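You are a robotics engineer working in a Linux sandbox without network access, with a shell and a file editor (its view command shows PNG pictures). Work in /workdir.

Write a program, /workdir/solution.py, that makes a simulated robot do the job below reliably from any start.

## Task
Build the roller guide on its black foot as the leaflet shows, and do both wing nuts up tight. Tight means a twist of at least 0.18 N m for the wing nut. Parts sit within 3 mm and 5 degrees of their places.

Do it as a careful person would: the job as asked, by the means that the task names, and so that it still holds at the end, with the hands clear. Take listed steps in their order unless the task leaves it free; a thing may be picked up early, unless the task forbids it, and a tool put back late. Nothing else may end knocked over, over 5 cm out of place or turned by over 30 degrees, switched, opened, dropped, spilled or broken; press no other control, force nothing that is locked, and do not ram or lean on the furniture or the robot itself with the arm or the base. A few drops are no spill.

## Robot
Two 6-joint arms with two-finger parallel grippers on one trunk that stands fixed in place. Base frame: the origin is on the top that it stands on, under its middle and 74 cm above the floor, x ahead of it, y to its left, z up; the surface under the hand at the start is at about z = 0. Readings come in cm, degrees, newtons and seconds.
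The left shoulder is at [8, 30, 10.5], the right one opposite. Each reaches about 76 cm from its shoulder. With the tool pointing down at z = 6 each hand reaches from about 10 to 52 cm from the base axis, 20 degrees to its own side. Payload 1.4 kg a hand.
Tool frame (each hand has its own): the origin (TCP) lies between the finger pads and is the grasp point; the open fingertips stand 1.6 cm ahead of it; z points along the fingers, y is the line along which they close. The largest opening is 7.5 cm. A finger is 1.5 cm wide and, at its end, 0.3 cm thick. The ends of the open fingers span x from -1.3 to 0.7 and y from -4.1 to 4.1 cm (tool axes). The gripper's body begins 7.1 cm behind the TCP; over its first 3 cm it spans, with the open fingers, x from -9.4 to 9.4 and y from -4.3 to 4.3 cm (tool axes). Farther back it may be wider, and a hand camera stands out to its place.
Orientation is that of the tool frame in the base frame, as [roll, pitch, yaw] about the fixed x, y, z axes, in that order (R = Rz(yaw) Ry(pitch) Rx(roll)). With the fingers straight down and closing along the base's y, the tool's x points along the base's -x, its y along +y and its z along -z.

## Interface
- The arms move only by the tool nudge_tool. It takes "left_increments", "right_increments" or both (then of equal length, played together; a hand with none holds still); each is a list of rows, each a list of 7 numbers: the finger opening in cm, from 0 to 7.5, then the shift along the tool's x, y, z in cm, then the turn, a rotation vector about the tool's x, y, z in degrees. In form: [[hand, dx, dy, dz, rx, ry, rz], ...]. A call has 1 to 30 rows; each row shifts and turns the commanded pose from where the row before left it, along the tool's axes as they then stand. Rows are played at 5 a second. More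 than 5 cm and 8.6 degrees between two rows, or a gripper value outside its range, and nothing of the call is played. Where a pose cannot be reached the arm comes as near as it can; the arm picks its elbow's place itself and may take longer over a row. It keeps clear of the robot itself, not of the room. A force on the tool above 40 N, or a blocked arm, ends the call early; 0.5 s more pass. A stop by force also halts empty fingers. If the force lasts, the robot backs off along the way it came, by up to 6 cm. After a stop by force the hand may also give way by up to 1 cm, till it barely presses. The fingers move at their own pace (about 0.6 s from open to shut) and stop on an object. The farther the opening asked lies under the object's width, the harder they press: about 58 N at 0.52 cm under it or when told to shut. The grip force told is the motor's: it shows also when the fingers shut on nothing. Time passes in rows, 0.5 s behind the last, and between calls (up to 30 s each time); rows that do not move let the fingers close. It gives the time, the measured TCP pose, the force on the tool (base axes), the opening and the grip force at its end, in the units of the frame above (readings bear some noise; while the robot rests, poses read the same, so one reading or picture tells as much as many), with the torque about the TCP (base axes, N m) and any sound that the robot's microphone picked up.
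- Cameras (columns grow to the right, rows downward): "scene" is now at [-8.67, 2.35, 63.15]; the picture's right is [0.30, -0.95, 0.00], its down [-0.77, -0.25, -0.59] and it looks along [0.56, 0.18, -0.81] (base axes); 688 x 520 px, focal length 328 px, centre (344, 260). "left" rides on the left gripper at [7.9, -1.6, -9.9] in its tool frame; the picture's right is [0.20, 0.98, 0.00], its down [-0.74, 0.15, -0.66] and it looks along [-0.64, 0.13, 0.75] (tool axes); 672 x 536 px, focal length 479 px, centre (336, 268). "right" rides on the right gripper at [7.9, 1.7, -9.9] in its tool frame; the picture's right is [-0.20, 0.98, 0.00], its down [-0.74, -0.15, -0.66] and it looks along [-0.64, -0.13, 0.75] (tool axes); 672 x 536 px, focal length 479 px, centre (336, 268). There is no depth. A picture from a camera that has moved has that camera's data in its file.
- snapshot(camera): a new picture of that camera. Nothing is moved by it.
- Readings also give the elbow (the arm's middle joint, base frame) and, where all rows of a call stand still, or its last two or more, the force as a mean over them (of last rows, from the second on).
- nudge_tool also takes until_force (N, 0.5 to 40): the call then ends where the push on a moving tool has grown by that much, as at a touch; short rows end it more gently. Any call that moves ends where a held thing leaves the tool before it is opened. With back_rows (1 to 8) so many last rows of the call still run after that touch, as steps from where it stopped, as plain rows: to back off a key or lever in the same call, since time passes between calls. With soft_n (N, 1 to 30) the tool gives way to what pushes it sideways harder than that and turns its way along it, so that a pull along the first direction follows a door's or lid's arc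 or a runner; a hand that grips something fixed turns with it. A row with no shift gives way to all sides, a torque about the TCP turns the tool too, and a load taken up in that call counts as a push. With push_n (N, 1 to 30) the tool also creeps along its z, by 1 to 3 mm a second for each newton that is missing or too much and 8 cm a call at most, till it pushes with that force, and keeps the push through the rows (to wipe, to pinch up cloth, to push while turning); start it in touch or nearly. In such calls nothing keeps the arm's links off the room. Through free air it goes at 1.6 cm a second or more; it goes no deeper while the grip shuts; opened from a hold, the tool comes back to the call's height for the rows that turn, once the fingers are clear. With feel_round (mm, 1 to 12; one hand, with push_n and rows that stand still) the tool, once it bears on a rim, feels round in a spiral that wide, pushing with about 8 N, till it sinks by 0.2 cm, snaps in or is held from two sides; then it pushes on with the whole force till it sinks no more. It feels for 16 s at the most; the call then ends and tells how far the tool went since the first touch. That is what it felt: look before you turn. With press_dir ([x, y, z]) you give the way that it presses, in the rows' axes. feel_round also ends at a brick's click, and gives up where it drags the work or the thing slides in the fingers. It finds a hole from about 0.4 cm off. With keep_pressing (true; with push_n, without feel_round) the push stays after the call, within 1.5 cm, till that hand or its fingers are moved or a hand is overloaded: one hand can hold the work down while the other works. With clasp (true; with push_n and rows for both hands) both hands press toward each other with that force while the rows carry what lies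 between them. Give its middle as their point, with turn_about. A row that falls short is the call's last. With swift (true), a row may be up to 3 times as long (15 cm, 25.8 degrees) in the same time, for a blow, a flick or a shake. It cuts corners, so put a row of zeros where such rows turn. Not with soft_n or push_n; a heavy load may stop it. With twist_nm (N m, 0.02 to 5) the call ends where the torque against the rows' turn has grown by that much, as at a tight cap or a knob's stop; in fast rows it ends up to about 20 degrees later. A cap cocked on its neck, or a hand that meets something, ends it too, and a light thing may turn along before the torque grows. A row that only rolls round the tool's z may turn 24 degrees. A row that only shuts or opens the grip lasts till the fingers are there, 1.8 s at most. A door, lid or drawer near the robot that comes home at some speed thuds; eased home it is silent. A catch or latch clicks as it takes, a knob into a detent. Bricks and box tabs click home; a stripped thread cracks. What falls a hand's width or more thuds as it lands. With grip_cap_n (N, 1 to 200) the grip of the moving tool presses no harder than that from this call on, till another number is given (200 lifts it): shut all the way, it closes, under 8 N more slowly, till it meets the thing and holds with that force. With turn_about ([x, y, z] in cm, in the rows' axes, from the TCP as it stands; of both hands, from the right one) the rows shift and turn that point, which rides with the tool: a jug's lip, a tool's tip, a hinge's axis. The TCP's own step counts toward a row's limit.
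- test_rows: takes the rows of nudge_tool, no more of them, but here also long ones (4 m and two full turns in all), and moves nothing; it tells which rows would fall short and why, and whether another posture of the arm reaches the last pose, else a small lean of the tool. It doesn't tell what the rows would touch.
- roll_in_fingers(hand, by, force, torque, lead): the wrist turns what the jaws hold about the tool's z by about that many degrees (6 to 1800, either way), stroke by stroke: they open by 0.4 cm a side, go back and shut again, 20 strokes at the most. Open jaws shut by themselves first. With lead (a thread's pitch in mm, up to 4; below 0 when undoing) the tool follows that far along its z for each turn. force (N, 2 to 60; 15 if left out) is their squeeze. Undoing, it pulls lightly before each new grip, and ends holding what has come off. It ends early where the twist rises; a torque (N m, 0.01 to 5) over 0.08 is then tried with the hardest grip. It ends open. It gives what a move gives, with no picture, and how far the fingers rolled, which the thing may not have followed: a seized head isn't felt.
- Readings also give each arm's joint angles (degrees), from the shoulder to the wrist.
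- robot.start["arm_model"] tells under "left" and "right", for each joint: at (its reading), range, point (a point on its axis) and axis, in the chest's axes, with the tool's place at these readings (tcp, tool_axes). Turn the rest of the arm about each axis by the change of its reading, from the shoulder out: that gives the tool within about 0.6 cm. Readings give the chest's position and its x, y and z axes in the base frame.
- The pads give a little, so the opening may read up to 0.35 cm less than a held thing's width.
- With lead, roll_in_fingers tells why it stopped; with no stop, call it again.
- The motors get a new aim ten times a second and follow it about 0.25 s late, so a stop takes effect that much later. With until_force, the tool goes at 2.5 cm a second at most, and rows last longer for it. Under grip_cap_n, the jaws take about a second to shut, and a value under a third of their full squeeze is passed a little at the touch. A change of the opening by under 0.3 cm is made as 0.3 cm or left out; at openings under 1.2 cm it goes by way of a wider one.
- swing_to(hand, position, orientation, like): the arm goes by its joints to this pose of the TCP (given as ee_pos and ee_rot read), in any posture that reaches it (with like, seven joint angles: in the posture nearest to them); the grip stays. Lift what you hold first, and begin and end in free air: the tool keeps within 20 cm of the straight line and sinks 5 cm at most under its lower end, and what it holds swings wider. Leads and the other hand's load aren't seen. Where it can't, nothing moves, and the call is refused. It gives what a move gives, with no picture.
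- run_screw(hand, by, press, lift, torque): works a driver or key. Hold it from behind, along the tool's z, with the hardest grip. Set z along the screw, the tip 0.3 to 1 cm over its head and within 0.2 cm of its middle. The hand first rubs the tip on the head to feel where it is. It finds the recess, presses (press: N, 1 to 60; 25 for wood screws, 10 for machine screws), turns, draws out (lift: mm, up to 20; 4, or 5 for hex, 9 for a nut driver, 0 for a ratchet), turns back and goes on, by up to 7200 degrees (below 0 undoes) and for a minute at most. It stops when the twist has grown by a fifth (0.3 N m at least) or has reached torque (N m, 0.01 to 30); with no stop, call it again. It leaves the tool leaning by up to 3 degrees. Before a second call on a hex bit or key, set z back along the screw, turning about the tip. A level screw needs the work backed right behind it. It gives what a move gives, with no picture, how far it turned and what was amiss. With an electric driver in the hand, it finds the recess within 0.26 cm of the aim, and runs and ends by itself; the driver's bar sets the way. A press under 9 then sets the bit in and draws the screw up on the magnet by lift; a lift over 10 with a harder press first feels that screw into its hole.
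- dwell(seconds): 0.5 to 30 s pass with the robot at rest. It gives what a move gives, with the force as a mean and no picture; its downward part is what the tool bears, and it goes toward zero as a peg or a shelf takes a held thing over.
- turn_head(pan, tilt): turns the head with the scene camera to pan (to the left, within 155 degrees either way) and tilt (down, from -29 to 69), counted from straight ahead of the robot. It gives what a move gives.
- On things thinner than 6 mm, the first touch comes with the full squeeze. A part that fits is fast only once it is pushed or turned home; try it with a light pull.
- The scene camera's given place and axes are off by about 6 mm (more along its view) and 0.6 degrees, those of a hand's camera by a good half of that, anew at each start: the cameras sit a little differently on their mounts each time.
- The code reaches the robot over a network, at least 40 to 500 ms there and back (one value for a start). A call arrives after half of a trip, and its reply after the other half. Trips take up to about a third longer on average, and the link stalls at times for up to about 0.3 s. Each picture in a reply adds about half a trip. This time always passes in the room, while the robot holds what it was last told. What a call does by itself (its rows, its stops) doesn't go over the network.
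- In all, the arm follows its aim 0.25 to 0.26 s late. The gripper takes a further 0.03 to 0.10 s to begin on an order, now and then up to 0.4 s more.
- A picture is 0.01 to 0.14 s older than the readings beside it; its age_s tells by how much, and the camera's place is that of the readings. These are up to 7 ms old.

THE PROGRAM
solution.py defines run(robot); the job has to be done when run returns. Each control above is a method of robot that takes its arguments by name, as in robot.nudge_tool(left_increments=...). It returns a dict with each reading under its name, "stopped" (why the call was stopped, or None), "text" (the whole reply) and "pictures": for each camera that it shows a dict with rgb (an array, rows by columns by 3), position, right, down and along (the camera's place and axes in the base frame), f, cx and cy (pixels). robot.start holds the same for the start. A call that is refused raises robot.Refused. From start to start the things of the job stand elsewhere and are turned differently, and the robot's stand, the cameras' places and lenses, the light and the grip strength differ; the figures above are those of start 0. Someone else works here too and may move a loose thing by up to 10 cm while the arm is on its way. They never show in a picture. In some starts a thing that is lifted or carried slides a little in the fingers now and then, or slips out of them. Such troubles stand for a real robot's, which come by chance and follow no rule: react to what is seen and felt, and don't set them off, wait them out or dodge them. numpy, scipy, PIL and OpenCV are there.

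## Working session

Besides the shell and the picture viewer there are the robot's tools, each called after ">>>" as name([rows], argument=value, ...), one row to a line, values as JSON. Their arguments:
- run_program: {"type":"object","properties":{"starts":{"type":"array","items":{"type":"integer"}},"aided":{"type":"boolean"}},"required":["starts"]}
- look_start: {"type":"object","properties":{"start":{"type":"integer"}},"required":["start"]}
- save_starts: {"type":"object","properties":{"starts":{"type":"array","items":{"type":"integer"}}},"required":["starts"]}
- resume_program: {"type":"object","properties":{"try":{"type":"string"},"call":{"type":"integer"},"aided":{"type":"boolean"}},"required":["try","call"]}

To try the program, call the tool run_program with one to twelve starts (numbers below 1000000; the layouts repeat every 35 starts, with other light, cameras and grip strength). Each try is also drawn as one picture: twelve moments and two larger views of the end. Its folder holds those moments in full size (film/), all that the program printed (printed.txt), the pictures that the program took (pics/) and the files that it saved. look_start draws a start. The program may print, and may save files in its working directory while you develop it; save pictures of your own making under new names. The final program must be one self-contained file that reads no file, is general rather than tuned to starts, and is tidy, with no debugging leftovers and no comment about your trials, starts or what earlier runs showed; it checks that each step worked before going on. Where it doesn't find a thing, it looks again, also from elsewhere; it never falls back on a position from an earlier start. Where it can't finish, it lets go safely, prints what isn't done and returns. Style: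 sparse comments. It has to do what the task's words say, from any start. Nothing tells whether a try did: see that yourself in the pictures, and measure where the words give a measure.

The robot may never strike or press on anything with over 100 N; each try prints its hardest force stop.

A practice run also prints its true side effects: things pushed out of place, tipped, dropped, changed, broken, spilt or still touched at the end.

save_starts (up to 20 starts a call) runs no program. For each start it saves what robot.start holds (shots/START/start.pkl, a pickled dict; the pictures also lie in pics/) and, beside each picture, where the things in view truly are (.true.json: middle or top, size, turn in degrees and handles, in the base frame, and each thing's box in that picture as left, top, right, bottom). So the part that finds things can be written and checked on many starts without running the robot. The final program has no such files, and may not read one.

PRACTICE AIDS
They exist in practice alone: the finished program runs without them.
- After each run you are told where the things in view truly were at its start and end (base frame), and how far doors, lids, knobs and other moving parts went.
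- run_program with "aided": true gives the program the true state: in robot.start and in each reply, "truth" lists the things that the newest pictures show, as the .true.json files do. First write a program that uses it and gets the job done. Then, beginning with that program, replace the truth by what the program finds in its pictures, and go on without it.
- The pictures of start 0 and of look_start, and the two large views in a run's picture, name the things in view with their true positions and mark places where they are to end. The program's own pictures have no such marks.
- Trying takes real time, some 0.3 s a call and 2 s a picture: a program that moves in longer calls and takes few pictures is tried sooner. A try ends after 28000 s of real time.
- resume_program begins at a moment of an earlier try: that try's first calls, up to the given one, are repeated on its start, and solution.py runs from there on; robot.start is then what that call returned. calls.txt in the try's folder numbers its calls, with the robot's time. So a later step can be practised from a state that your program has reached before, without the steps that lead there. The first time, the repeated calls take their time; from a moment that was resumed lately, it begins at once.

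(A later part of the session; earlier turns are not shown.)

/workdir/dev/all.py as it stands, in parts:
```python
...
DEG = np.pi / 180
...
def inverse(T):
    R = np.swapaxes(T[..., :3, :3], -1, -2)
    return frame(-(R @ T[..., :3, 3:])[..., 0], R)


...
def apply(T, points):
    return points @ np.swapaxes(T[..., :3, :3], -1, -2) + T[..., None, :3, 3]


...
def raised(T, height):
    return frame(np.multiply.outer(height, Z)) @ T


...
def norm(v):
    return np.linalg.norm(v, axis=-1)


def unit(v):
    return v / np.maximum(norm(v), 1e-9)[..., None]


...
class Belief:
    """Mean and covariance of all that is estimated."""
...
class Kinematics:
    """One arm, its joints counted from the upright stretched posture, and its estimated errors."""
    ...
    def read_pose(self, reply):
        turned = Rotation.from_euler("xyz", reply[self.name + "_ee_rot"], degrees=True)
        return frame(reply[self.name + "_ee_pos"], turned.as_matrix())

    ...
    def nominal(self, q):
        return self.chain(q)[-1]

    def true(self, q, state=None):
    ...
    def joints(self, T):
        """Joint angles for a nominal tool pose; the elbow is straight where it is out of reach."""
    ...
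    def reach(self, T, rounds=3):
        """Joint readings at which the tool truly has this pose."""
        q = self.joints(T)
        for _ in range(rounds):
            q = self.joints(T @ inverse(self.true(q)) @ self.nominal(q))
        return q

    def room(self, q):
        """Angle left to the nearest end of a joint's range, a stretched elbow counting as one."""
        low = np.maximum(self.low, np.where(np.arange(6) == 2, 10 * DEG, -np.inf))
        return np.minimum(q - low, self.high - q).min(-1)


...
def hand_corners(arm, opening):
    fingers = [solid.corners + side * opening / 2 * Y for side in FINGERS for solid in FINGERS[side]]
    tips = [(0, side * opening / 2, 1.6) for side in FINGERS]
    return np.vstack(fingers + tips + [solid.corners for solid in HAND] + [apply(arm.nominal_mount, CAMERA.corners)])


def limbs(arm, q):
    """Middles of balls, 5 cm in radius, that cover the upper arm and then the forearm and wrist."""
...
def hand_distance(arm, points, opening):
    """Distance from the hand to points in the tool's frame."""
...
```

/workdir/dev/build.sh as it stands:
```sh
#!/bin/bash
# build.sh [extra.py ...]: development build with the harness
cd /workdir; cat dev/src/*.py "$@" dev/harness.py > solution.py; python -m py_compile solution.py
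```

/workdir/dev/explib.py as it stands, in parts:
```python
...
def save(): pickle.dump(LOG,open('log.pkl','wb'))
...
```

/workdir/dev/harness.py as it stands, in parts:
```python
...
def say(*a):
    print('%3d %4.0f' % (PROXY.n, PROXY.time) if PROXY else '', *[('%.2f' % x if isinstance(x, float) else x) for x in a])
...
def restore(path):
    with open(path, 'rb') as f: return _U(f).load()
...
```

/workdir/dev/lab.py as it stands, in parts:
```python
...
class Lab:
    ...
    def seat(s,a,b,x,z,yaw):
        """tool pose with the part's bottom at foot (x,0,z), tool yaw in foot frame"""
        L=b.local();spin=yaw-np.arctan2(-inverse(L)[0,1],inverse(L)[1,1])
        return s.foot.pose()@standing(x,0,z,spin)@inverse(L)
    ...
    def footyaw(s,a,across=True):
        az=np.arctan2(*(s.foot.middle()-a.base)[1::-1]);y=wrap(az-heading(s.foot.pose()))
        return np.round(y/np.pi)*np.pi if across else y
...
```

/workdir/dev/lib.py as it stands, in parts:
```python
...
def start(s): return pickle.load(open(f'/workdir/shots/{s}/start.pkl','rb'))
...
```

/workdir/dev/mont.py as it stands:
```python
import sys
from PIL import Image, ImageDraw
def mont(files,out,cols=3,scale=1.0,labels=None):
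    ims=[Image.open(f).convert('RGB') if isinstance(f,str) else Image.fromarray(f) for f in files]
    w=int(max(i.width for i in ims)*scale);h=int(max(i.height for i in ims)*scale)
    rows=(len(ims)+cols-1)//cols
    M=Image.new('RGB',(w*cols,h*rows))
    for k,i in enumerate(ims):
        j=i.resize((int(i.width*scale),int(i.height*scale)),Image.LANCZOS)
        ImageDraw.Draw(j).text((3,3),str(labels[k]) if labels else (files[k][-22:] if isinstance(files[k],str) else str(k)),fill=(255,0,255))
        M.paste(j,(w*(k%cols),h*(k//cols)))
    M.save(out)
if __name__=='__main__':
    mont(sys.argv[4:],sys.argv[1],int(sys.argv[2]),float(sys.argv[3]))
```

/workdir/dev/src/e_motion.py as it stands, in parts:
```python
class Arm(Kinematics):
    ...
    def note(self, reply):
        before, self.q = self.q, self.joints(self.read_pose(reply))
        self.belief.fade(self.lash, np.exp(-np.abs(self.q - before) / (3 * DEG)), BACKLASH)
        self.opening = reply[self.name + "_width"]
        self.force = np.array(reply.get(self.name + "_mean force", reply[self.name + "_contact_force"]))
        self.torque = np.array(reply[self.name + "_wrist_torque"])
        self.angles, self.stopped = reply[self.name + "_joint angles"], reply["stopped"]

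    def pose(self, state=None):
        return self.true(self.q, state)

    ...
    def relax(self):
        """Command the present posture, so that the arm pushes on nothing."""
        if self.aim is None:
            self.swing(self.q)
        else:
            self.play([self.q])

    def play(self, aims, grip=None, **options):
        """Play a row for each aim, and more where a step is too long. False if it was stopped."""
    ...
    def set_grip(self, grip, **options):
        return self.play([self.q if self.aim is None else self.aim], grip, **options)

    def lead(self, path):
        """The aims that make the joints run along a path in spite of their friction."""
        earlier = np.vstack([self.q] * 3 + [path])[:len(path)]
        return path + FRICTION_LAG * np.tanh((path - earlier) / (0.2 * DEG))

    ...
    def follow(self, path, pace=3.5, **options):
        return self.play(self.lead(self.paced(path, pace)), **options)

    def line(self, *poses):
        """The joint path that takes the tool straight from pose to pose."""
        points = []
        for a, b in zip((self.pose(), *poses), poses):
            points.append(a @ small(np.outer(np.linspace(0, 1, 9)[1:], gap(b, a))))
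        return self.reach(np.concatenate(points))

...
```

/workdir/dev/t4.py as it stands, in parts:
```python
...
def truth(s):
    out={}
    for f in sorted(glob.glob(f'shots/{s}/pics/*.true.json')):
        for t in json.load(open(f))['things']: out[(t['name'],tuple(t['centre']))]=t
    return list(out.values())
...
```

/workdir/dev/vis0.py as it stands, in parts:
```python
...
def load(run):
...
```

>>> resume_program(try="013_start15", call=140, aided=true)

```text
start 15: the program ran to its end; ended at 354 s after 43 calls; force stops 0; side effects: none; picture: runs/015_start15/film.png
truly, at the start (base frame, cm): guide foot middle [35.4, 27.8, 3.4], turned -163.0 degrees; steel axle middle [45.3, 52.2, 3.1], turned -98.0 degrees; thrust washer middle [26.9, 52.5, 1.9], turned -96.0 degrees; bronze bush middle [45.8, 37.2, 1.4], turned -87.0 degrees; guide roller middle [36.8, -27.1, 1.3], turned -21.0 degrees; steel axle middle [44.6, 47.8, 3.1], turned -98.0 degrees; thrust washer middle [26.4, 47.5, 1.9], turned -96.0 degrees; bronze bush middle [17.9, 33.9, 1.4], turned -20.0 degrees; guide roller middle [20.4, 14.5, 1.3], turned 121.0 degrees; steel axle middle [44.0, 43.3, 3.1], turned -98.0 degrees; thrust washer middle [25.9, 42.5, 1.9], turned -96.0 degrees; bronze bush middle [47.8, 57.8, 1.4], turned 158.0 degrees; guide roller middle [26.2, -5.0, 1.3], turned 125.0 degrees; top rail middle [23.8, 5.5, 0.6], turned -7.0 degrees; spacer middle [42.8, 16.1, 1.6], turned 60.0 degrees; spacer middle [39.2, -2.9, 2.4], turned -140.0 degrees
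truly, at the end (base frame, cm): guide foot middle [35.3, 27.8, 3.4], turned -164.0 degrees; steel axle middle [45.3, 52.2, 3.1], turned -98.0 degrees; bronze bush middle [45.8, 37.2, 1.4], turned -87.0 degrees; guide roller middle [36.8, -27.1, 1.3], turned -21.0 degrees; steel axle middle [44.6, 47.8, 3.1], turned -98.0 degrees; thrust washer middle [26.4, 47.5, 1.9], turned -96.0 degrees; bronze bush middle [17.9, 33.9, 1.4], turned -20.0 degrees; guide roller middle [20.4, 14.5, 1.3], turned 121.0 degrees; steel axle middle [44.0, 43.3, 3.1], turned -98.0 degrees; thrust washer middle [25.9, 42.5, 1.9], turned -96.0 degrees; bronze bush middle [47.8, 57.8, 1.4], turned 158.0 degrees; guide roller middle [26.2, -5.0, 1.3], turned 125.0 degrees; top rail middle [35.3, 27.8, 5.4], turned 16.0 degrees; spacer middle [29.3, 26.1, 3.2], turned -82.0 degrees; wing nut middle [29.3, 26.1, 6.8], turned 152.0 degrees; wing nut middle [48.2, 15.0, 0.9], turned -134.0 degrees
04] 1.22 [ 0.2 -0.8 59.8  0.  -0.3] [([35.4, 27.9], -164.0)] []
  7  311 0 [-0.3  1.2  2.3 -3.2 -0.2  0. ] [ 2.3  1.6 13. ] [0.11 0.15 0.06] 1.22 [ 0.2 -0.7 59.7  0.2 -0.3] [([35.4, 27.9], -164.0)] []
  9  313 0 [-0.4  1.9  2.8 -4.  -0.3 -0.1] [ 1.3  1.9 16.8] [0.12 0.17 0.03] 1.22 [-0.  -0.8 59.4  0.6 -0.5] [([35.4, 27.9], -164.0)] []
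 11  316 0 [-0.5  2.4  3.5 -5.  -0.4 -0.2] [ 0.1  2.5 20.8] [0.1  0.17 0.08] 1.22 [-0.1 -0.9 59.2  0.7 -0.7] [([35.4, 27.9], -164.0)] []
 13  318 10 [-0.8  3.2  2.6 -4.2 -0.7  0.3] [-4.3  3.6 18. ] [-0.06  0.02  0.11] 1.22 [ 0.2 -1.2 58.6  1.3 -1.1] [([35.4, 27.9], -164.0)] []
 15  321 20 [-0.9  3.4  2.4 -4.  -0.8  0.2] [-3.6  3.2 18.2] [0.03 0.01 0.16] 1.22 [ 0.2 -1.2 58.7  1.4 -1.3] [([35.4, 27.9], -164.0)] []
 17  323 30 [-1.   3.   2.7 -4.3 -0.9  0.5] [-2.5  5.  19.5] [-0.03  0.05  0.12] 1.22 [ 0.  -1.2 58.9  1.  -1.3] [([35.4, 27.9], -164.0)] []
 19  326 40 [-1.   3.2  2.5 -4.2 -0.8  0.9] [-2.9  3.6 17.8] [0.04 0.14 0.19] 1.26 [ 0.1 -1.2 58.8  1.1 -1.3] [([35.4, 27.9], -164.0)] []
 21  328 50 [-1.   3.3  2.4 -4.1 -0.7  1.6] [-1.7  3.7 18.2] [-0.09  0.07  0.29] 1.26 [ 0.2 -1.2 58.8  1.2 -1.2] [([35.4, 27.9], -164.0)] []
 23  331 60 [-1.   3.3  2.4 -4.1 -0.7  1.8] [-1.   3.7 19.5] [-0.11 -0.05  0.33] 1.26 [ 0.2 -1.1 58.9  1.2 -1.2] [([35.4, 27.9], -164.0)] []
 25  333 70 [-0.9  2.9  2.7 -4.2 -0.8  0.4] [-3.1  3.3 17.9] [-0.2  -0.13  0.2 ] 1.26 [ 0.  -1.1 58.9  1.  -1.2] [([35.4, 27.9], -164.0)] []
 27  336 80 [-0.8  3.   2.6 -4.1 -0.6  0.4] [-0.1  3.2 19.8] [-0.18 -0.01  0.1 ] 1.26 [-0.  -1.1 58.8  1.2 -1.2] [([35.4, 27.9], -164.0)] []
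 29  338 90 [-0.9  3.1  2.5 -3.9 -0.6  0.7] [-0.5  1.9 19.4] [-0.18 -0.06  0.12] 1.26 [-0.3 -1.3 58.7  1.3 -1.3] [([35.4, 27.9], -164.0)] []
 31  340 100 [-0.8  2.9  2.7 -4.  -0.6  0.5] [ 0.3  1.6 18.9] [-0.23  0.05  0.13] 1.26 [-0.4 -1.1 58.7  1.1 -1.3] [([35.4, 27.9], -164.0)] []
 33  343 110 [-0.9  3.5  4.  -6.2 -0.5  0.7] [ 1.2  0.4 26.5] [-0.1   0.09  0.15] 1.26 [ 0.7 -1.8 56.7  0.9 -1.1] [([35.4, 27.9], -164.0)] []
 35  345 120 [-0.7  3.4  4.  -6.2 -0.4  0.9] [ 1.6  0.  26.4] [-0.18  0.19  0.15] 1.26 [ 0.8 -1.8 56.6  0.9 -0.9] [([35.4, 27.9], -164.0)] []
 37  348 130 [-0.7  3.2  4.3 -6.4 -0.2  1.1] [ 0.4 -0.4 26.9] [-0.34 -0.01  0.14] 1.26 [ 0.6 -1.7 56.6  0.8 -0.8] [([35.4, 27.9], -164.0)] []
 39  350 140 [-0.6  3.4  4.1 -6.2 -0.1  1.4] [ 1.  -1.  27.1] [-0.29  0.16  0.18] 1.26 [ 0.6 -1.6 56.4  1.  -0.9] [([35.4, 27.9], -164.0)] []
 43  354 [([35.3, 27.8], -164.0)]
 43  354 cpu 0.50
```

```bash
cd /workdir; python - <<'EOF'
import pickle
L=pickle.load(open('runs/015_start15/log.pkl','rb'))
keys=set()
for d in L: keys|=set(d)
print(keys)
for d in L[22:27]:
    if d['call']=='nudge_tool': print([l for l in d['text'].split('\n') if not l.startswith(('left_','right_','truth','chest'))])
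for d in L:
    if d['call']=='snapshot': print([(t['centre'],t['yaw']) for t in d['truth'] if t['name']=='wing nut' and t['centre'][2]>3],end='')
EOF
p=runs/015_start15/pics; ls $p | grep png | tr '\n' ' '
```

```text
{'chest axes', 'right_contact_force', 'arm_model', 'right_ee_rot', 'truth', 'left_mean force', 'left_elbow', 'kw', "left joints allow a turn about the tool's z of", 'chest position', 'right_joint angles', 'right_ee_pos', 'n', 'right_wrist_torque', 'call', 'left_width', 'right_mean force', 'left_wrist_torque', 'stopped', 'text', 'right_elbow', 'left_ee_pos', 'left_joint angles', 'right_width', 'time', 'left_contact_force', 'pictures', 'head pan, tilt', 'left_grasp_force', 'taken', 'right_grasp_force', 'left_ee_rot'}
['time: 330.6', "left joints allow a turn about the tool's z of: [160.0, -80.0]", 'head pan, tilt: [16.4, 54.1]']
['time: 333.1', "left joints allow a turn about the tool's z of: [150.0, -90.0]", 'head pan, tilt: [16.4, 54.1]']
['time: 335.5', "left joints allow a turn about the tool's z of: [140.0, -100.0]", 'head pan, tilt: [16.4, 54.1]']
[([29.3, 26.1, 6.8], -72.0)][([29.3, 26.1, 6.8], -72.0)][([29.3, 26.1, 6.8], -72.0)][([29.3, 26.1, 6.8], -72.0)][([29.3, 26.1, 6.8], -72.0)][][([29.3, 26.1, 6.8], -91.0)][([29.3, 26.1, 6.8], -101.0)][([29.3, 26.1, 6.8], -110.0)][([29.3, 26.1, 6.8], -117.0)][([29.3, 26.1, 6.8], -126.0)][([29.3, 26.1, 6.8], -137.0)][([29.3, 26.1, 6.8], -147.0)][([29.3, 26.1, 6.8], -157.0)][([29.3, 26.1, 6.8], -167.0)][([29.3, 26.1, 6.8], -177.0)][([29.3, 26.1, 6.8], 173.0)][([29.3, 26.1, 6.8], 163.0)][([29.3, 26.1, 6.8], 152.0)][([29.3, 26.1, 6.8], 152.0)]181_left.png 183_left.png 185_left.png 187_left.png 189_left.png 192_left.png 194_left.png 196_left.png 198_left.png 200_left.png 202_left.png 204_left.png 207_left.png 209_left.png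 211_left.png 213_left.png 215_left.png 217_left.png 219_left.png 224_left.png 
```

```bash
cd /workdir; python - <<'EOF'
import pickle
L=pickle.load(open('runs/015_start15/log.pkl','rb'))
for d in L[24:26]:
    print([l for l in d['text'].split('\n') if not l.startswith(('right_','truth','chest'))])
for d in L:
    if d['call']=='snapshot': print([(t['centre'],t['yaw'],t['tilt']) for t in d['truth'] if t['name'] in('top rail',)],end='')
print([t for t in L[25]['truth'] if t['name']=='wing nut'])
EOF
p=runs/015_start15/pics; python - <<'EOF'
import sys,numpy as np
sys.path.insert(0,'/workdir/dev')
from mont import mont
from PIL import Image
fs=[f'/workdir/runs/015_start15/pics/{n}_left.png' for n in (181,192,198,200,202,204,207,219)]
mont([np.array(Image.open(f).convert('RGB'))[120:330,230:440] for f in fs],'/workdir/v/a.png',4,1.8)
EOF
```

```text
['time: 333.1', 'left_ee_pos: [29.47, 26.19, 7.55]', 'left_ee_rot: [179.7, 0.9, -157.2]', 'left_contact_force: [-2.0, 3.4, 17.5]', 'left_mean force: [-3.09, 3.28, 17.9]', 'left_wrist_torque: [-0.2, -0.13, 0.2]', 'left_width: 1.26', 'left_grasp_force: 53.1', 'left_joint angles: [4.8, 1.5, 0.0, 114.4, 63.6, 90.7, 27.6]', 'left_elbow: [8.71, 29.8, 36.89]', "left joints allow a turn about the tool's z of: [150.0, -90.0]", 'head pan, tilt: [16.4, 54.1]']
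['taken']
[([35.3, 27.9, 5.4], 16.0, 0)][([35.3, 27.9, 5.4], 16.0, 0)][([35.3, 27.9, 5.4], 16.0, 0)][([35.3, 27.9, 5.4], 16.0, 0)][([35.3, 27.9, 5.4], 16.0, 0)][([35.3, 27.9, 5.4], 16.0, 0)][([35.3, 27.9, 5.4], 16.0, 0)][([35.3, 27.9, 5.4], 16.0, 0)][([35.3, 27.9, 5.4], 16.0, 0)][([35.3, 27.9, 5.4], 15.0, 0)][([35.3, 27.9, 5.4], 16.0, 0)][([35.3, 27.9, 5.4], 16.0, 0)][([35.3, 27.9, 5.4], 15.0, 0)][([35.3, 27.9, 5.4], 15.0, 0)][([35.3, 27.9, 5.4], 16.0, 0)][([35.3, 27.9, 5.4], 16.0, 0)][([35.3, 27.9, 5.4], 15.0, 0)][([35.3, 27.9, 5.4], 15.0, 0)][([35.3, 27.9, 5.4], 15.0, 0)][([35.3, 27.8, 5.4], 16.0, 0)][{'name': 'wing nut', 'centre': [29.3, 26.1, 6.8], 'size': [3.2, 1.4, 1.7], 'yaw': -137.0, 'tilt': 0, 'foot_top_z': [6.0, 7.7]}, {'name': 'wing nut', 'centre': [48.2, 15.0, 0.9], 'size': [3.2, 1.4, 1.7], 'yaw': -134.0, 'tilt': 0, 'foot_top_z': [0.0, 1.7]}]
```

View /workdir/v/a.png

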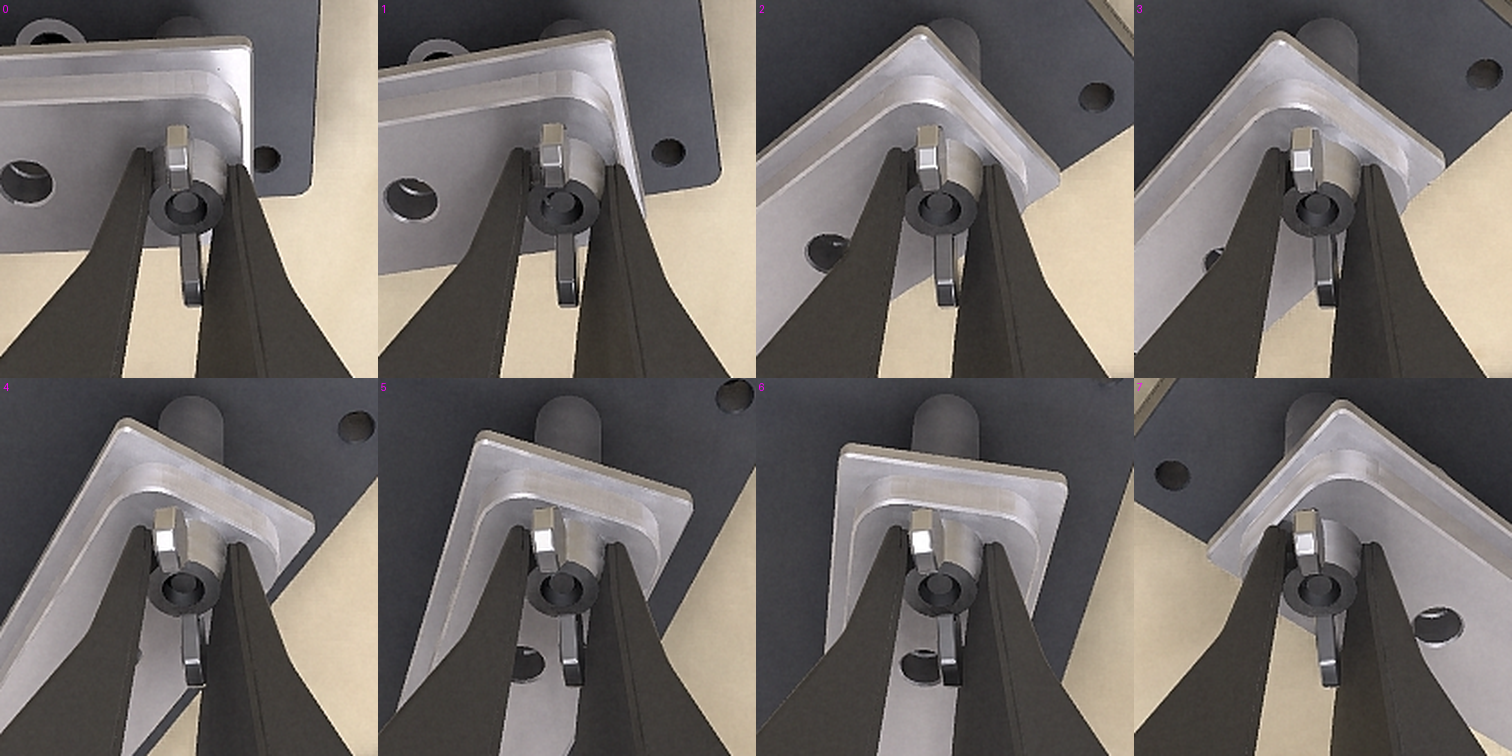

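```bash
cd /workdir; cat > dev/x5c.py <<'EOF'
def run(robot):
    s=restore('/workdir/runs/011_start15/state081.pkl');a=s.arms['left'];b=a.load
    yaw0=s.footyaw(a,False)+95*DEG;z=4.3
    a.note(robot.start);a.aim=None;a.grip=0
    P=lambda z,y:s.seat(a,b,6.3,z,yaw0+y)
    for k in range(3):
        last=0;out=[]
        a.follow(a.reach(P(z,0))[None],.5)
        for t in range(6,181,6):
            path=a.reach(np.array([P(z,-u*DEG) for u in np.linspace(last,t,4)[1:]]));last=t
            a.play(list(path)+[path[-1]])
            snd=[l for l in robot.text.split('\n') if not l.startswith(('left','right','truth','chest','time','head'))]
            out.append('%d:%.1f/%.2f'%(t,(a.aim-a.q)[5]/DEG,a.torque[2]))
            if snd:out.append(str(snd))
        robot.snapshot(camera='left')
        say(*out,a.force,[(t['centre'],t['yaw']) for t in robot.truth if t['name'] in('guide foot','wing nut')])
        a.relax();a.set_grip(5)
        a.play(a.lead(a.reach(np.array([P(6,(u-1)*np.pi) for u in np.linspace(0,1,26)]))));a.set_grip(0)
    a.relax();a.set_grip(5);a.follow(a.line(raised(a.pose(),4)),1.5);robot.snapshot(camera='left')
EOF
dev/build.sh dev/lab.py dev/x5c.py
```

```text
(no output)
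```

>>> resume_program(try="013_start15", call=140, aided=true)

```text
start 15: the program ran to its end; ended at 370 s after 44 calls; force stops 0; side effects: none; picture: runs/016_start15/film.png
truly, at the start (base frame, cm): guide foot middle [35.4, 27.8, 3.4], turned -163.0 degrees; steel axle middle [45.3, 52.2, 3.1], turned -98.0 degrees; thrust washer middle [26.9, 52.5, 1.9], turned -96.0 degrees; bronze bush middle [45.8, 37.2, 1.4], turned -87.0 degrees; guide roller middle [36.8, -27.1, 1.3], turned -21.0 degrees; steel axle middle [44.6, 47.8, 3.1], turned -98.0 degrees; thrust washer middle [26.4, 47.5, 1.9], turned -96.0 degrees; bronze bush middle [17.9, 33.9, 1.4], turned -20.0 degrees; guide roller middle [20.4, 14.5, 1.3], turned 121.0 degrees; steel axle middle [44.0, 43.3, 3.1], turned -98.0 degrees; thrust washer middle [25.9, 42.5, 1.9], turned -96.0 degrees; bronze bush middle [47.8, 57.8, 1.4], turned 158.0 degrees; guide roller middle [26.2, -5.0, 1.3], turned 125.0 degrees; top rail middle [23.8, 5.5, 0.6], turned -7.0 degrees; spacer middle [42.8, 16.1, 1.6], turned 60.0 degrees; spacer middle [39.2, -2.9, 2.4], turned -140.0 degrees
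truly, at the end (base frame, cm): guide foot middle [35.1, 25.1, 3.4], turned 143.0 degrees; steel axle middle [45.3, 52.2, 3.1], turned -98.0 degrees; guide roller middle [36.8, -27.1, 1.3], turned -21.0 degrees; steel axle middle [44.6, 47.8, 3.1], turned -98.0 degrees; thrust washer middle [26.4, 47.5, 1.9], turned -96.0 degrees; bronze bush middle [17.9, 33.9, 1.4], turned -20.0 degrees; guide roller middle [20.4, 14.5, 1.3], turned 121.0 degrees; thrust washer middle [25.9, 42.5, 1.9], turned -96.0 degrees; bronze bush middle [47.8, 57.8, 1.4], turned 158.0 degrees; guide roller middle [26.2, -5.0, 1.3], turned 125.0 degrees; top rail middle [35.0, 25.2, 5.4], turned -37.0 degrees; spacer middle [30.0, 28.9, 3.2], turned -134.0 degrees; wing nut middle [30.0, 28.9, 6.8], turned 100.0 degrees; wing nut middle [48.2, 15.0, 0.9], turned -134.0 degrees; bush board middle [29.4, 47.2, 1.0], turned -96.0 degrees; spacer board middle [37.6, -4.9, 0.9], turned -78.0 degrees
 33  349 6:0.5/0.11 12:0.1/0.09 18:0.5/0.10 24:0.8/0.11 30:1.0/0.15 36:1.1/0.19 42:1.6/0.28 48:1.7/0.28 54:2.3/0.31 60:2.1/0.40 66:2.8/0.47 72:2.7/0.45 78:2.0/0.37 84:2.7/0.45 90:2.2/0.38 96:2.2/0.39 102:2.9/0.46 108:1.7/0.27 114:2.3/0.39 120:2.7/0.44 126:2.8/0.42 132:1.8/0.18 138:1.1/0.13 144:0.8/0.15 150:1.3/0.13 156:0.6/0.16 162:1.1/0.16 168:0.9/0.16 174:1.2/0.12 180:0.9/0.17 [ 1.6 -3.  15.7] [([36.0, 22.0, 3.4], 149.0), ([30.6, 25.2, 6.8], 109.0), ([48.2, 15.0, 0.9], -134.0)]
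 44  370 STOP stopped in row 4 (left hand): the held thing left the tool; the commanded pose is now the 
Traceback (most recent call last):
  File "solution.py", line 1048, in run
    try: _main(PROXY)
         ~~~~~^^^^^^^
  File "solution.py", line 995, in run
    out.append('%d:%.1f/%.2f'%(t,(a.aim-a.q)[5]/DEG,a.torque[2]))
                                  ~~~~~^~~~
TypeError: unsupported operand type(s) for -: 'NoneType' and 'float'
 44  370 cpu 0.27
```

```bash
cd /workdir; cat > dev/x5c.py <<'EOF'
def run(robot):
    s=restore('/workdir/runs/011_start15/state081.pkl');a=s.arms['left'];b=a.load
    yaw0=s.footyaw(a,False)+95*DEG;z=3.6
    a.note(robot.start);a.aim=None;a.grip=0
    P=lambda z,y:s.seat(a,b,6.3,z,yaw0+y)
    for k in range(3):
        last=140 if k==0 else 0;out=[]
        a.follow(a.reach(P(z,-last*DEG))[None],.5)
        for t in range(last+10,181,10):
            path=a.reach(np.array([P(z,-u*DEG) for u in np.linspace(last,t,5)[1:]]));last=t
            if not a.play(list(path)+[path[-1]]):break
            snd=[l for l in robot.text.split('\n') if not l.startswith(('left','right','truth','chest','time','head'))]
            out.append('%d:%.1f/%.2f'%(t,(a.aim-a.q)[5]/DEG,a.torque[2]))
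            if snd:out.append(str(snd))
        robot.snapshot(camera='left')
        say(*out,a.force,[(t['centre'],t['yaw']) for t in robot.truth if t['name'] in('guide foot','wing nut')])
        a.relax();a.set_grip(5)
        a.play(a.lead(a.reach(np.array([P(6,(u-1)*np.pi) for u in np.linspace(0,1,26)]))));a.set_grip(0)
    a.relax();a.set_grip(5);a.follow(a.line(raised(a.pose(),4)),1.5);robot.snapshot(camera='left')
EOF
dev/build.sh dev/lab.py dev/x5c.py
```

```text
(no output)
```

>>> resume_program(try="015_start15", call=179, aided=true)

```text
start 15: the program ran to its end; ended at 456 s after 63 calls; force stops 0; side effects: none; picture: runs/017_start15/film.png
truly, at the start (base frame, cm): guide foot middle [35.4, 27.8, 3.4], turned -163.0 degrees; steel axle middle [45.3, 52.2, 3.1], turned -98.0 degrees; thrust washer middle [26.9, 52.5, 1.9], turned -96.0 degrees; bronze bush middle [45.8, 37.2, 1.4], turned -87.0 degrees; guide roller middle [36.8, -27.1, 1.3], turned -21.0 degrees; steel axle middle [44.6, 47.8, 3.1], turned -98.0 degrees; thrust washer middle [26.4, 47.5, 1.9], turned -96.0 degrees; bronze bush middle [17.9, 33.9, 1.4], turned -20.0 degrees; guide roller middle [20.4, 14.5, 1.3], turned 121.0 degrees; steel axle middle [44.0, 43.3, 3.1], turned -98.0 degrees; thrust washer middle [25.9, 42.5, 1.9], turned -96.0 degrees; bronze bush middle [47.8, 57.8, 1.4], turned 158.0 degrees; guide roller middle [26.2, -5.0, 1.3], turned 125.0 degrees; top rail middle [23.8, 5.5, 0.6], turned -7.0 degrees; spacer middle [42.8, 16.1, 1.6], turned 60.0 degrees; spacer middle [39.2, -2.9, 2.4], turned -140.0 degrees
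truly, at the end (base frame, cm): guide foot middle [27.3, 21.6, 3.4], turned 33.0 degrees; steel axle middle [45.3, 52.2, 3.1], turned -98.0 degrees; thrust washer middle [26.9, 52.5, 1.9], turned -96.0 degrees; guide roller middle [36.8, -27.1, 1.3], turned -21.0 degrees; steel axle middle [44.6, 47.8, 3.1], turned -98.0 degrees; thrust washer middle [26.4, 47.5, 1.9], turned -96.0 degrees; bronze bush middle [17.9, 33.9, 1.4], turned -20.0 degrees; guide roller middle [14.6, 20.1, 1.3], turned 143.0 degrees; steel axle middle [44.0, 43.3, 3.1], turned -98.0 degrees; thrust washer middle [25.9, 42.5, 1.9], turned -96.0 degrees; bronze bush middle [47.8, 57.8, 1.4], turned 158.0 degrees; guide roller middle [26.2, -5.0, 1.3], turned 125.0 degrees; top rail middle [27.3, 21.6, 5.4], turned -148.0 degrees; spacer middle [22.0, 18.2, 3.2], turned -68.0 degrees; wing nut middle [32.6, 25.0, 6.8], turned -63.0 degrees; wing nut middle [48.2, 15.0, 0.9], turned -134.0 degrees
  7  360 150:1.8/0.16 160:2.3/0.16 170:2.1/0.21 180:2.3/0.20 [-0.1 -1.  19.8] [([35.4, 27.9, 3.4], -164.0), ([29.3, 26.1, 6.8], 112.0), ([48.2, 15.0, 0.9], -134.0)]
 31  401 10:3.6/0.73 20:3.4/0.63 30:1.8/0.29 40:3.3/0.57 50:3.9/0.58 60:4.0/0.59 70:4.3/0.55 80:4.1/0.60 90:4.3/0.64 100:4.2/0.60 110:3.7/0.49 120:4.1/0.68 130:4.3/0.59 140:4.4/0.61 150:4.5/0.59 160:4.2/0.62 170:4.6/0.69 180:5.6/0.86 [ 0.6 -2.6 20.8] [([24.8, 20.8, 3.4], 38.0), ([29.8, 24.7, 6.8], -59.0), ([48.2, 15.0, 0.9], -134.0)]
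 55  443 10:-0.5/0.11 20:-0.4/0.09 30:0.0/0.06 40:0.1/0.06 50:0.1/0.09 60:0.1/0.08 70:-0.1/0.09 80:-0.2/0.11 90:-0.3/0.13 100:-0.2/0.13 110:-0.1/0.10 120:-0.3/0.14 130:-0.4/0.19 140:-0.5/0.17 150:-0.6/0.18 160:-0.6/0.16 170:-0.4/0.15 180:-0.5/0.13 [5.4 0.7 2.2] [([25.3, 19.1, 3.4], 30.0), ([30.8, 22.2, 6.8], -66.0), ([48.2, 15.0, 0.9], -134.0)]
 63  456 cpu 0.41
```

```bash
cd /workdir
cat dev/t4.py; python - <<'EOF'
import json,glob
seen={}
for f in glob.glob('shots/*/pics/*.true.json'):
    for t in json.load(open(f))['things']: seen.setdefault(t['name'],t)
print(seen.keys())
import pickle
for r in glob.glob('runs/*/log.pkl'):
    for d in pickle.load(open(r,'rb')):
        for t in d.get('truth') or []:
            if t['name'] not in seen: seen[t['name']]=t;print(r,t)
EOF
```

```text
from lib import *
def truth(s):
    out={}
    for f in sorted(glob.glob(f'shots/{s}/pics/*.true.json')):
        for t in json.load(open(f))['things']: out[(t['name'],tuple(t['centre']))]=t
    return list(out.values())
if __name__=='__main__':
  for s in range(35):
    T=truth(s);f=[t for t in T if t['name']=='guide foot']
    if not f: print(s,'nofoot');continue
    f=f[0];c=np.array(f['centre'][:2]);u=np.array([np.cos(f['yaw']*DEG),np.sin(f['yaw']*DEG)])
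    ax=[norm(np.array(t['centre'][:2])-(6,30)) for t in T if t['name']=='steel axle']
    wa=[norm(np.array(t['centre'][:2])-(6,30)) for t in T if t['name']=='thrust washer']
    az=np.arctan2(c[1]-30,c[0]-6)/DEG
    print(s,c,'L',[int(norm(c+k*u-(6,30))) for k in(-6.3,6.3)],'R',[int(norm(c+k*u-(6,-30))) for k in(-6.3,6.3)],'relyaw',int(wrap(f['yaw']-az,180)),'axle',np.array(ax).astype(int),'wash',np.array(wa).astype(int))
  st=start(0);K=Kinematics(st,'left',Belief())
  for r in range(16,56,2):
    print(r,[int(K.room(K.joints(frame((6+r,30,z))@pointing(np.linspace(-90,90,13)*DEG,0))).min()/DEG) for z in(7.5,8.5,10,12)])
dict_keys(['guide foot', 'steel axle', 'thrust washer', 'guide roller', 'bronze bush', 'top rail', 'spacer', 'wing nut', 'axle stand', 'bush board'])
runs/008_start29/log.pkl {'name': 'spacer board', 'centre': [35.5, -16.0, 0.9], 'size': [10.0, 4.4, 1.8], 'yaw': -90.0, 'tilt': 0, 'foot_top_z': [0.0, 1.8]}
```

```bash
cd /workdir; python dev/mont.py v/a.png 4 0.55 $(for s in 1 3 4 8 10 12 17 21 27 28 30 33; do echo shots/$s/pics/000_scene.png; done)
```

```text
(no output)
```

View /workdir/v/a.png

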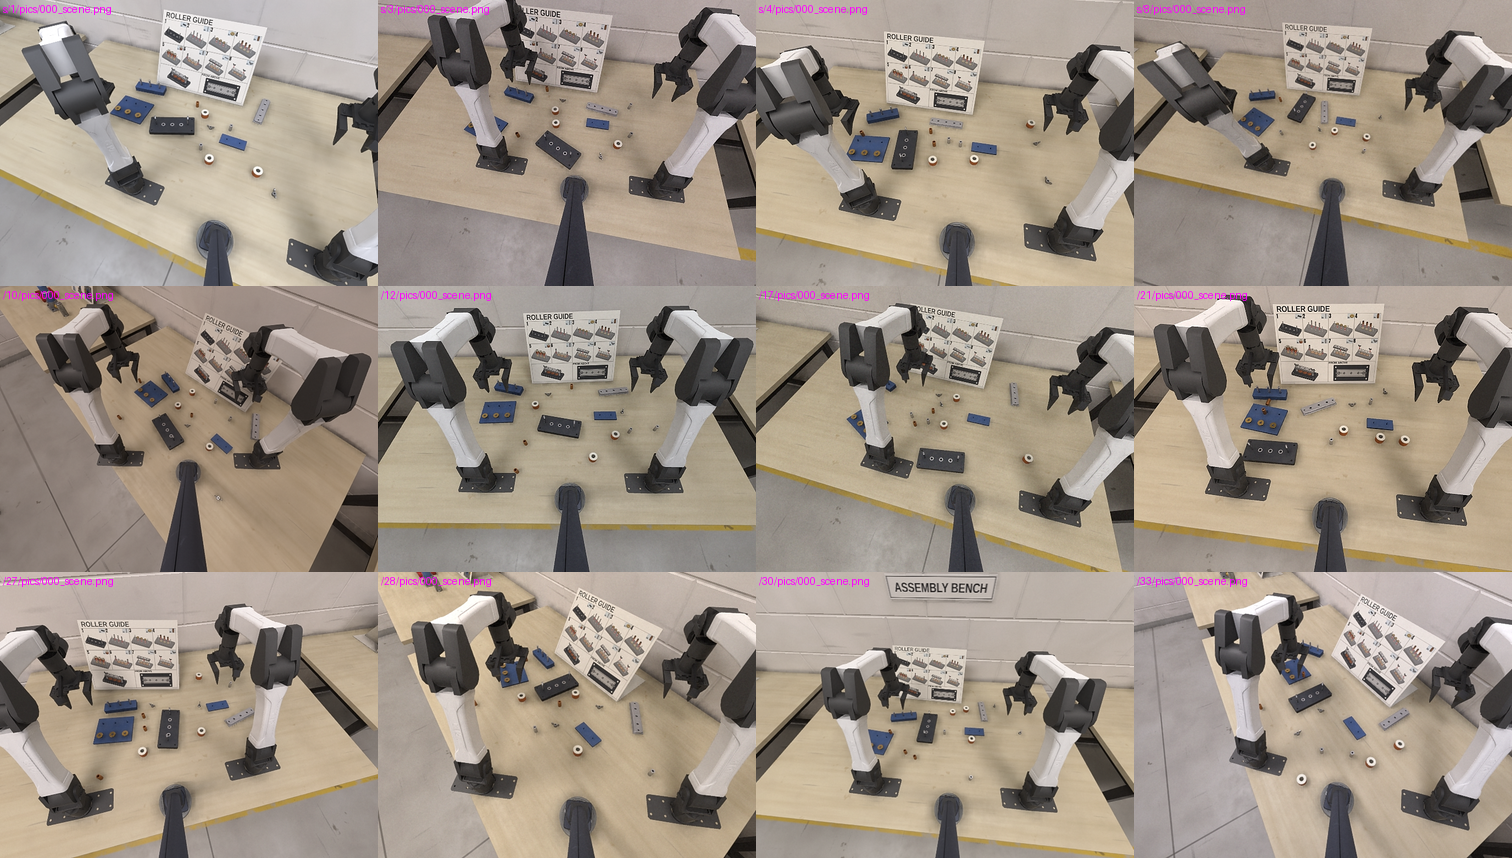

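```bash
cd /workdir; cat > dev/t11.py <<'EOF'
from t4 import *
st=start(0);K={h:Kinematics(st,h,Belief()) for h in('left','right')}
print(K['left'].low/DEG,K['left'].high/DEG,K['left'].links)
P=np.array([t['centre'] for s in range(35) for t in truth(s)]);print(len(P),P.min(0),P.max(0))
eye=np.array([-9,1,63]);res=[]
for az in(90,110,130,145):
 for sh in(-30,-10,10,30,45):
  for el in(90,110,130,145):
   for sl in(130,160,180):
    n=0;ok=True
    for h,sg in(('left',1),('right',-1)):
        q=np.array([az*sg,sh,el,sl-sh-el,0,0])*DEG;k=K[h]
        T=k.nominal(q);hc=apply(T,hand_corners(k,7.5))
        if k.room(q)<2*DEG or hc[:,2].min()<11 or hand_distance(k,apply(inverse(T),limbs(k,q)[:5]),7.5).min()<8:ok=False;break
        B=np.vstack([limbs(k,q),apply(T,np.array([[-4,0,-9],[4,0,-10],[0,0,-3],[-4,0,-15]]))])
        d=unit(P-eye);w=B-eye;n+=(norm(np.cross(d[:,None],w[None])).min(1)<5).sum()
    if ok:res.append((n,az,sh,el,sl,int(norm(hc[:,:2]-k.base[:2]).max()),int(hc[:,2].min())))
for r in sorted(res)[:25]:print(r)
for s in range(35):
    st=start(s);print(s,*[(K[h].joints(K[h].read_pose(st))/DEG).round().astype(int)[:4] for h in K],end=' | ')
EOF
python dev/t11.py
```

```text
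[-173.009  -88.     -11.778  -74.229  -87.998 -118.002] [147.991 118.    161.222 101.771  88.002 117.998] [[ 5.99  30.02   6.42 ]
 [ 2.     0.     4.09 ]
 [ 0.     0.    26.4  ]
 [ 0.     0.    25.223]
 [ 0.     0.     7.405]
 [ 0.     0.     0.   ]
 [ 4.397  0.002 16.625]]
560 [ -9.  -42.6   0.6] [75.5 61.6  3.4]
(np.int64(3), 110, 10, 90, 130, 48, 11)
(np.int64(3), 130, 10, 90, 130, 48, 11)
(np.int64(3), 145, 10, 90, 130, 48, 11)
(np.int64(6), 90, 10, 90, 130, 48, 11)
(np.int64(17), 90, -10, 90, 130, 39, 20)
(np.int64(17), 90, -10, 90, 160, 33, 15)
(np.int64(17), 90, -10, 110, 130, 39, 11)
(np.int64(17), 110, -10, 90, 130, 39, 20)
(np.int64(17), 110, -10, 90, 160, 33, 15)
(np.int64(17), 110, -10, 110, 130, 39, 11)
(np.int64(17), 130, -10, 90, 130, 39, 20)
(np.int64(17), 130, -10, 90, 160, 33, 15)
(np.int64(17), 130, -10, 110, 130, 39, 11)
(np.int64(17), 145, -10, 90, 130, 39, 20)
(np.int64(17), 145, -10, 90, 160, 33, 15)
(np.int64(17), 145, -10, 110, 130, 39, 11)
(np.int64(76), 90, -30, 90, 130, 28, 25)
(np.int64(76), 90, -30, 110, 130, 31, 17)
(np.int64(93), 110, -30, 90, 130, 28, 25)
(np.int64(93), 110, -30, 110, 130, 31, 17)
(np.int64(96), 145, -30, 90, 130, 28, 25)
(np.int64(98), 145, -30, 110, 130, 31, 17)
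(np.int64(109), 130, -30, 90, 130, 28, 25)
(np.int64(109), 130, -30, 110, 130, 31, 17)
0 [-1 25 64 91] [ 0  5 86 90] | 1 [51  4 87 90] [ 0 25 60 97] | 2 [-1 25 62 93] [ 0 26 60 96] | 3 [-1 25 62 94] [ 0 26 60 95] | 4 [36  7 87 87] [ 1 26 60 95] | 5 [ 0 25 62 93] [ 0 26 60 95] | 6 [ 0 25 62 93] [ 0 26 60 95] | 7 [-1 25 63 93] [ 1 26 60 95] | 8 [50  4 89 87] [ 0 26 60 95] | 9 [ 0 25 61 95] [ 0 26 60 95] | 10 [ 0 25 60 95] [11  4 86 90] | 11 [ 0 25 62 95] [ 0 26 60 95] | 12 [ 0 25 59 96] [ 0 25 60 95] | 13 [ 0 25 63 92] [ 0 26 60 96] | 14 [-1 25 62 93] [ 0 26 60 95] | 15 [45  5 88 87] [ 0 26 60 95] | 16 [-1 25 62 93] [ 0 26 60 95] | 17 [-1 25 62 93] [ 1 26 60 95] | 18 [-1 25 64 91] [ 0 26 60 95] | 19 [-1 25 62 93] [ 0 26 60 95] | 20 [-1 25 63 93] [ 0 26 60 95] | 21 [-1 25 60 96] [ 0 26 59 97] | 22 [-1 25 62 93] [ 0 26 60 95] | 23 [-1 25 62 93] [ 0 26 60 95] | 24 [ 0 25 62 93] [ 0 26 60 96] | 25 [48  4 89 87] [ 0 26 60 95] | 26 [-1 25 64 92] [ 1 25 60 95] | 27 [-1 25 62 93] [ 0 26 60 95] | 28 [-1 25 59 97] [ 0 26 59 97] | 29 [-1 25 63 93] [ 0 26 60 95] | 30 [ 0 25 63 93] [ 0 26 60 95] | 31 [-1 25 62 94] [ 0 25 60 95] | 32 [-1 25 65 90] [ 0 26 59 97] | 33 [ 0 25 63 92] [ 1 26 60 95] | 34 [-1 25 62 93] [ 1 26 60 95] | 
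```

```bash
cd /workdir; cat > dev/t11.py <<'EOF'
from t4 import *
st=start(0);K={h:Kinematics(st,h,Belief()) for h in('left','right')}
print(K['right'].low/DEG,K['right'].high/DEG)
P=np.array([t['centre'] for s in range(35) for t in truth(s)])
eye=np.array([-9,1,63]);res=[]
def ev(az,sh,el,wr):
    n=0
    for h,sg in(('left',1),('right',-1)):
        q=np.array([az*sg,sh,el,wr,0,0])*DEG;k=K[h]
        T=k.nominal(q);hc=apply(T,hand_corners(k,7.5));L=limbs(k,q)
        B=np.vstack([L,apply(T,np.array([[-4,0,-9],[4,0,-10],[0,0,-3],[-4,0,-15]]))])
        d=unit(P-eye);w=B-eye;n+=(norm(np.cross(d[:,None],w[None])).min(1)<5).sum()
    return int(n),int(norm(hc[:,:2]-k.base[:2]).max()),int(hc[:,2].min()),int(hand_distance(k,apply(inverse(T),L[:5]),7.5).min()),int(norm(L[:,:2]).min())
for p in [(115,-20,90,95),(115,-25,95,95),(115,-30,95,95),(115,-30,100,95),(115,-15,85,95),(115,-10,80,95),(115,0,70,95),(115,5,65,90),(115,10,60,90),(115,10,70,75),(115,15,50,95),(115,20,50,90)]:print(p,ev(*p))
EOF
python dev/t11.py
```

```text
[-148.003  -88.024  -11.727  -74.247  -88.001 -118.005] [172.997 117.976 161.273 101.753  87.999 117.995]
(115, -20, 90, 95) (37, 27, 18, 6, 25)
(115, -25, 95, 95) (72, 24, 17, 6, 23)
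(115, -30, 95, 95) (97, 23, 18, 6, 22)
(115, -30, 100, 95) (97, 23, 16, 5, 22)
(115, -15, 85, 95) (21, 29, 18, 7, 26)
(115, -10, 80, 95) (17, 31, 19, 7, 28)
(115, 0, 70, 95) (9, 35, 19, 9, 32)
(115, 5, 65, 90) (6, 39, 19, 10, 32)
(115, 10, 60, 90) (3, 41, 19, 11, 32)
(115, 10, 70, 75) (3, 44, 15, 14, 32)
(115, 15, 50, 95) (3, 43, 21, 11, 32)
(115, 20, 50, 90) (2, 46, 18, 13, 32)
```

```bash
cd /workdir; python - <<'EOF'
from PIL import Image
ims=[]
for s,box in((29,None),(12,None)):
    im=Image.open(f'shots/{s}/pics/000_scene.png').convert('RGB');ims.append(im.crop((200,10,500,230)).resize((900,660),Image.LANCZOS))
M=Image.new('RGB',(1800,660));M.paste(ims[0],(0,0));M.paste(ims[1],(900,0));M.save('v/a.png')
EOF
python dev/mont.py v/b.png 4 0.5 $(for s in 1 10 12 21 27 28 30 33; do echo shots/$s/pics/000_right.png; done)
```

```text
(no output)
```

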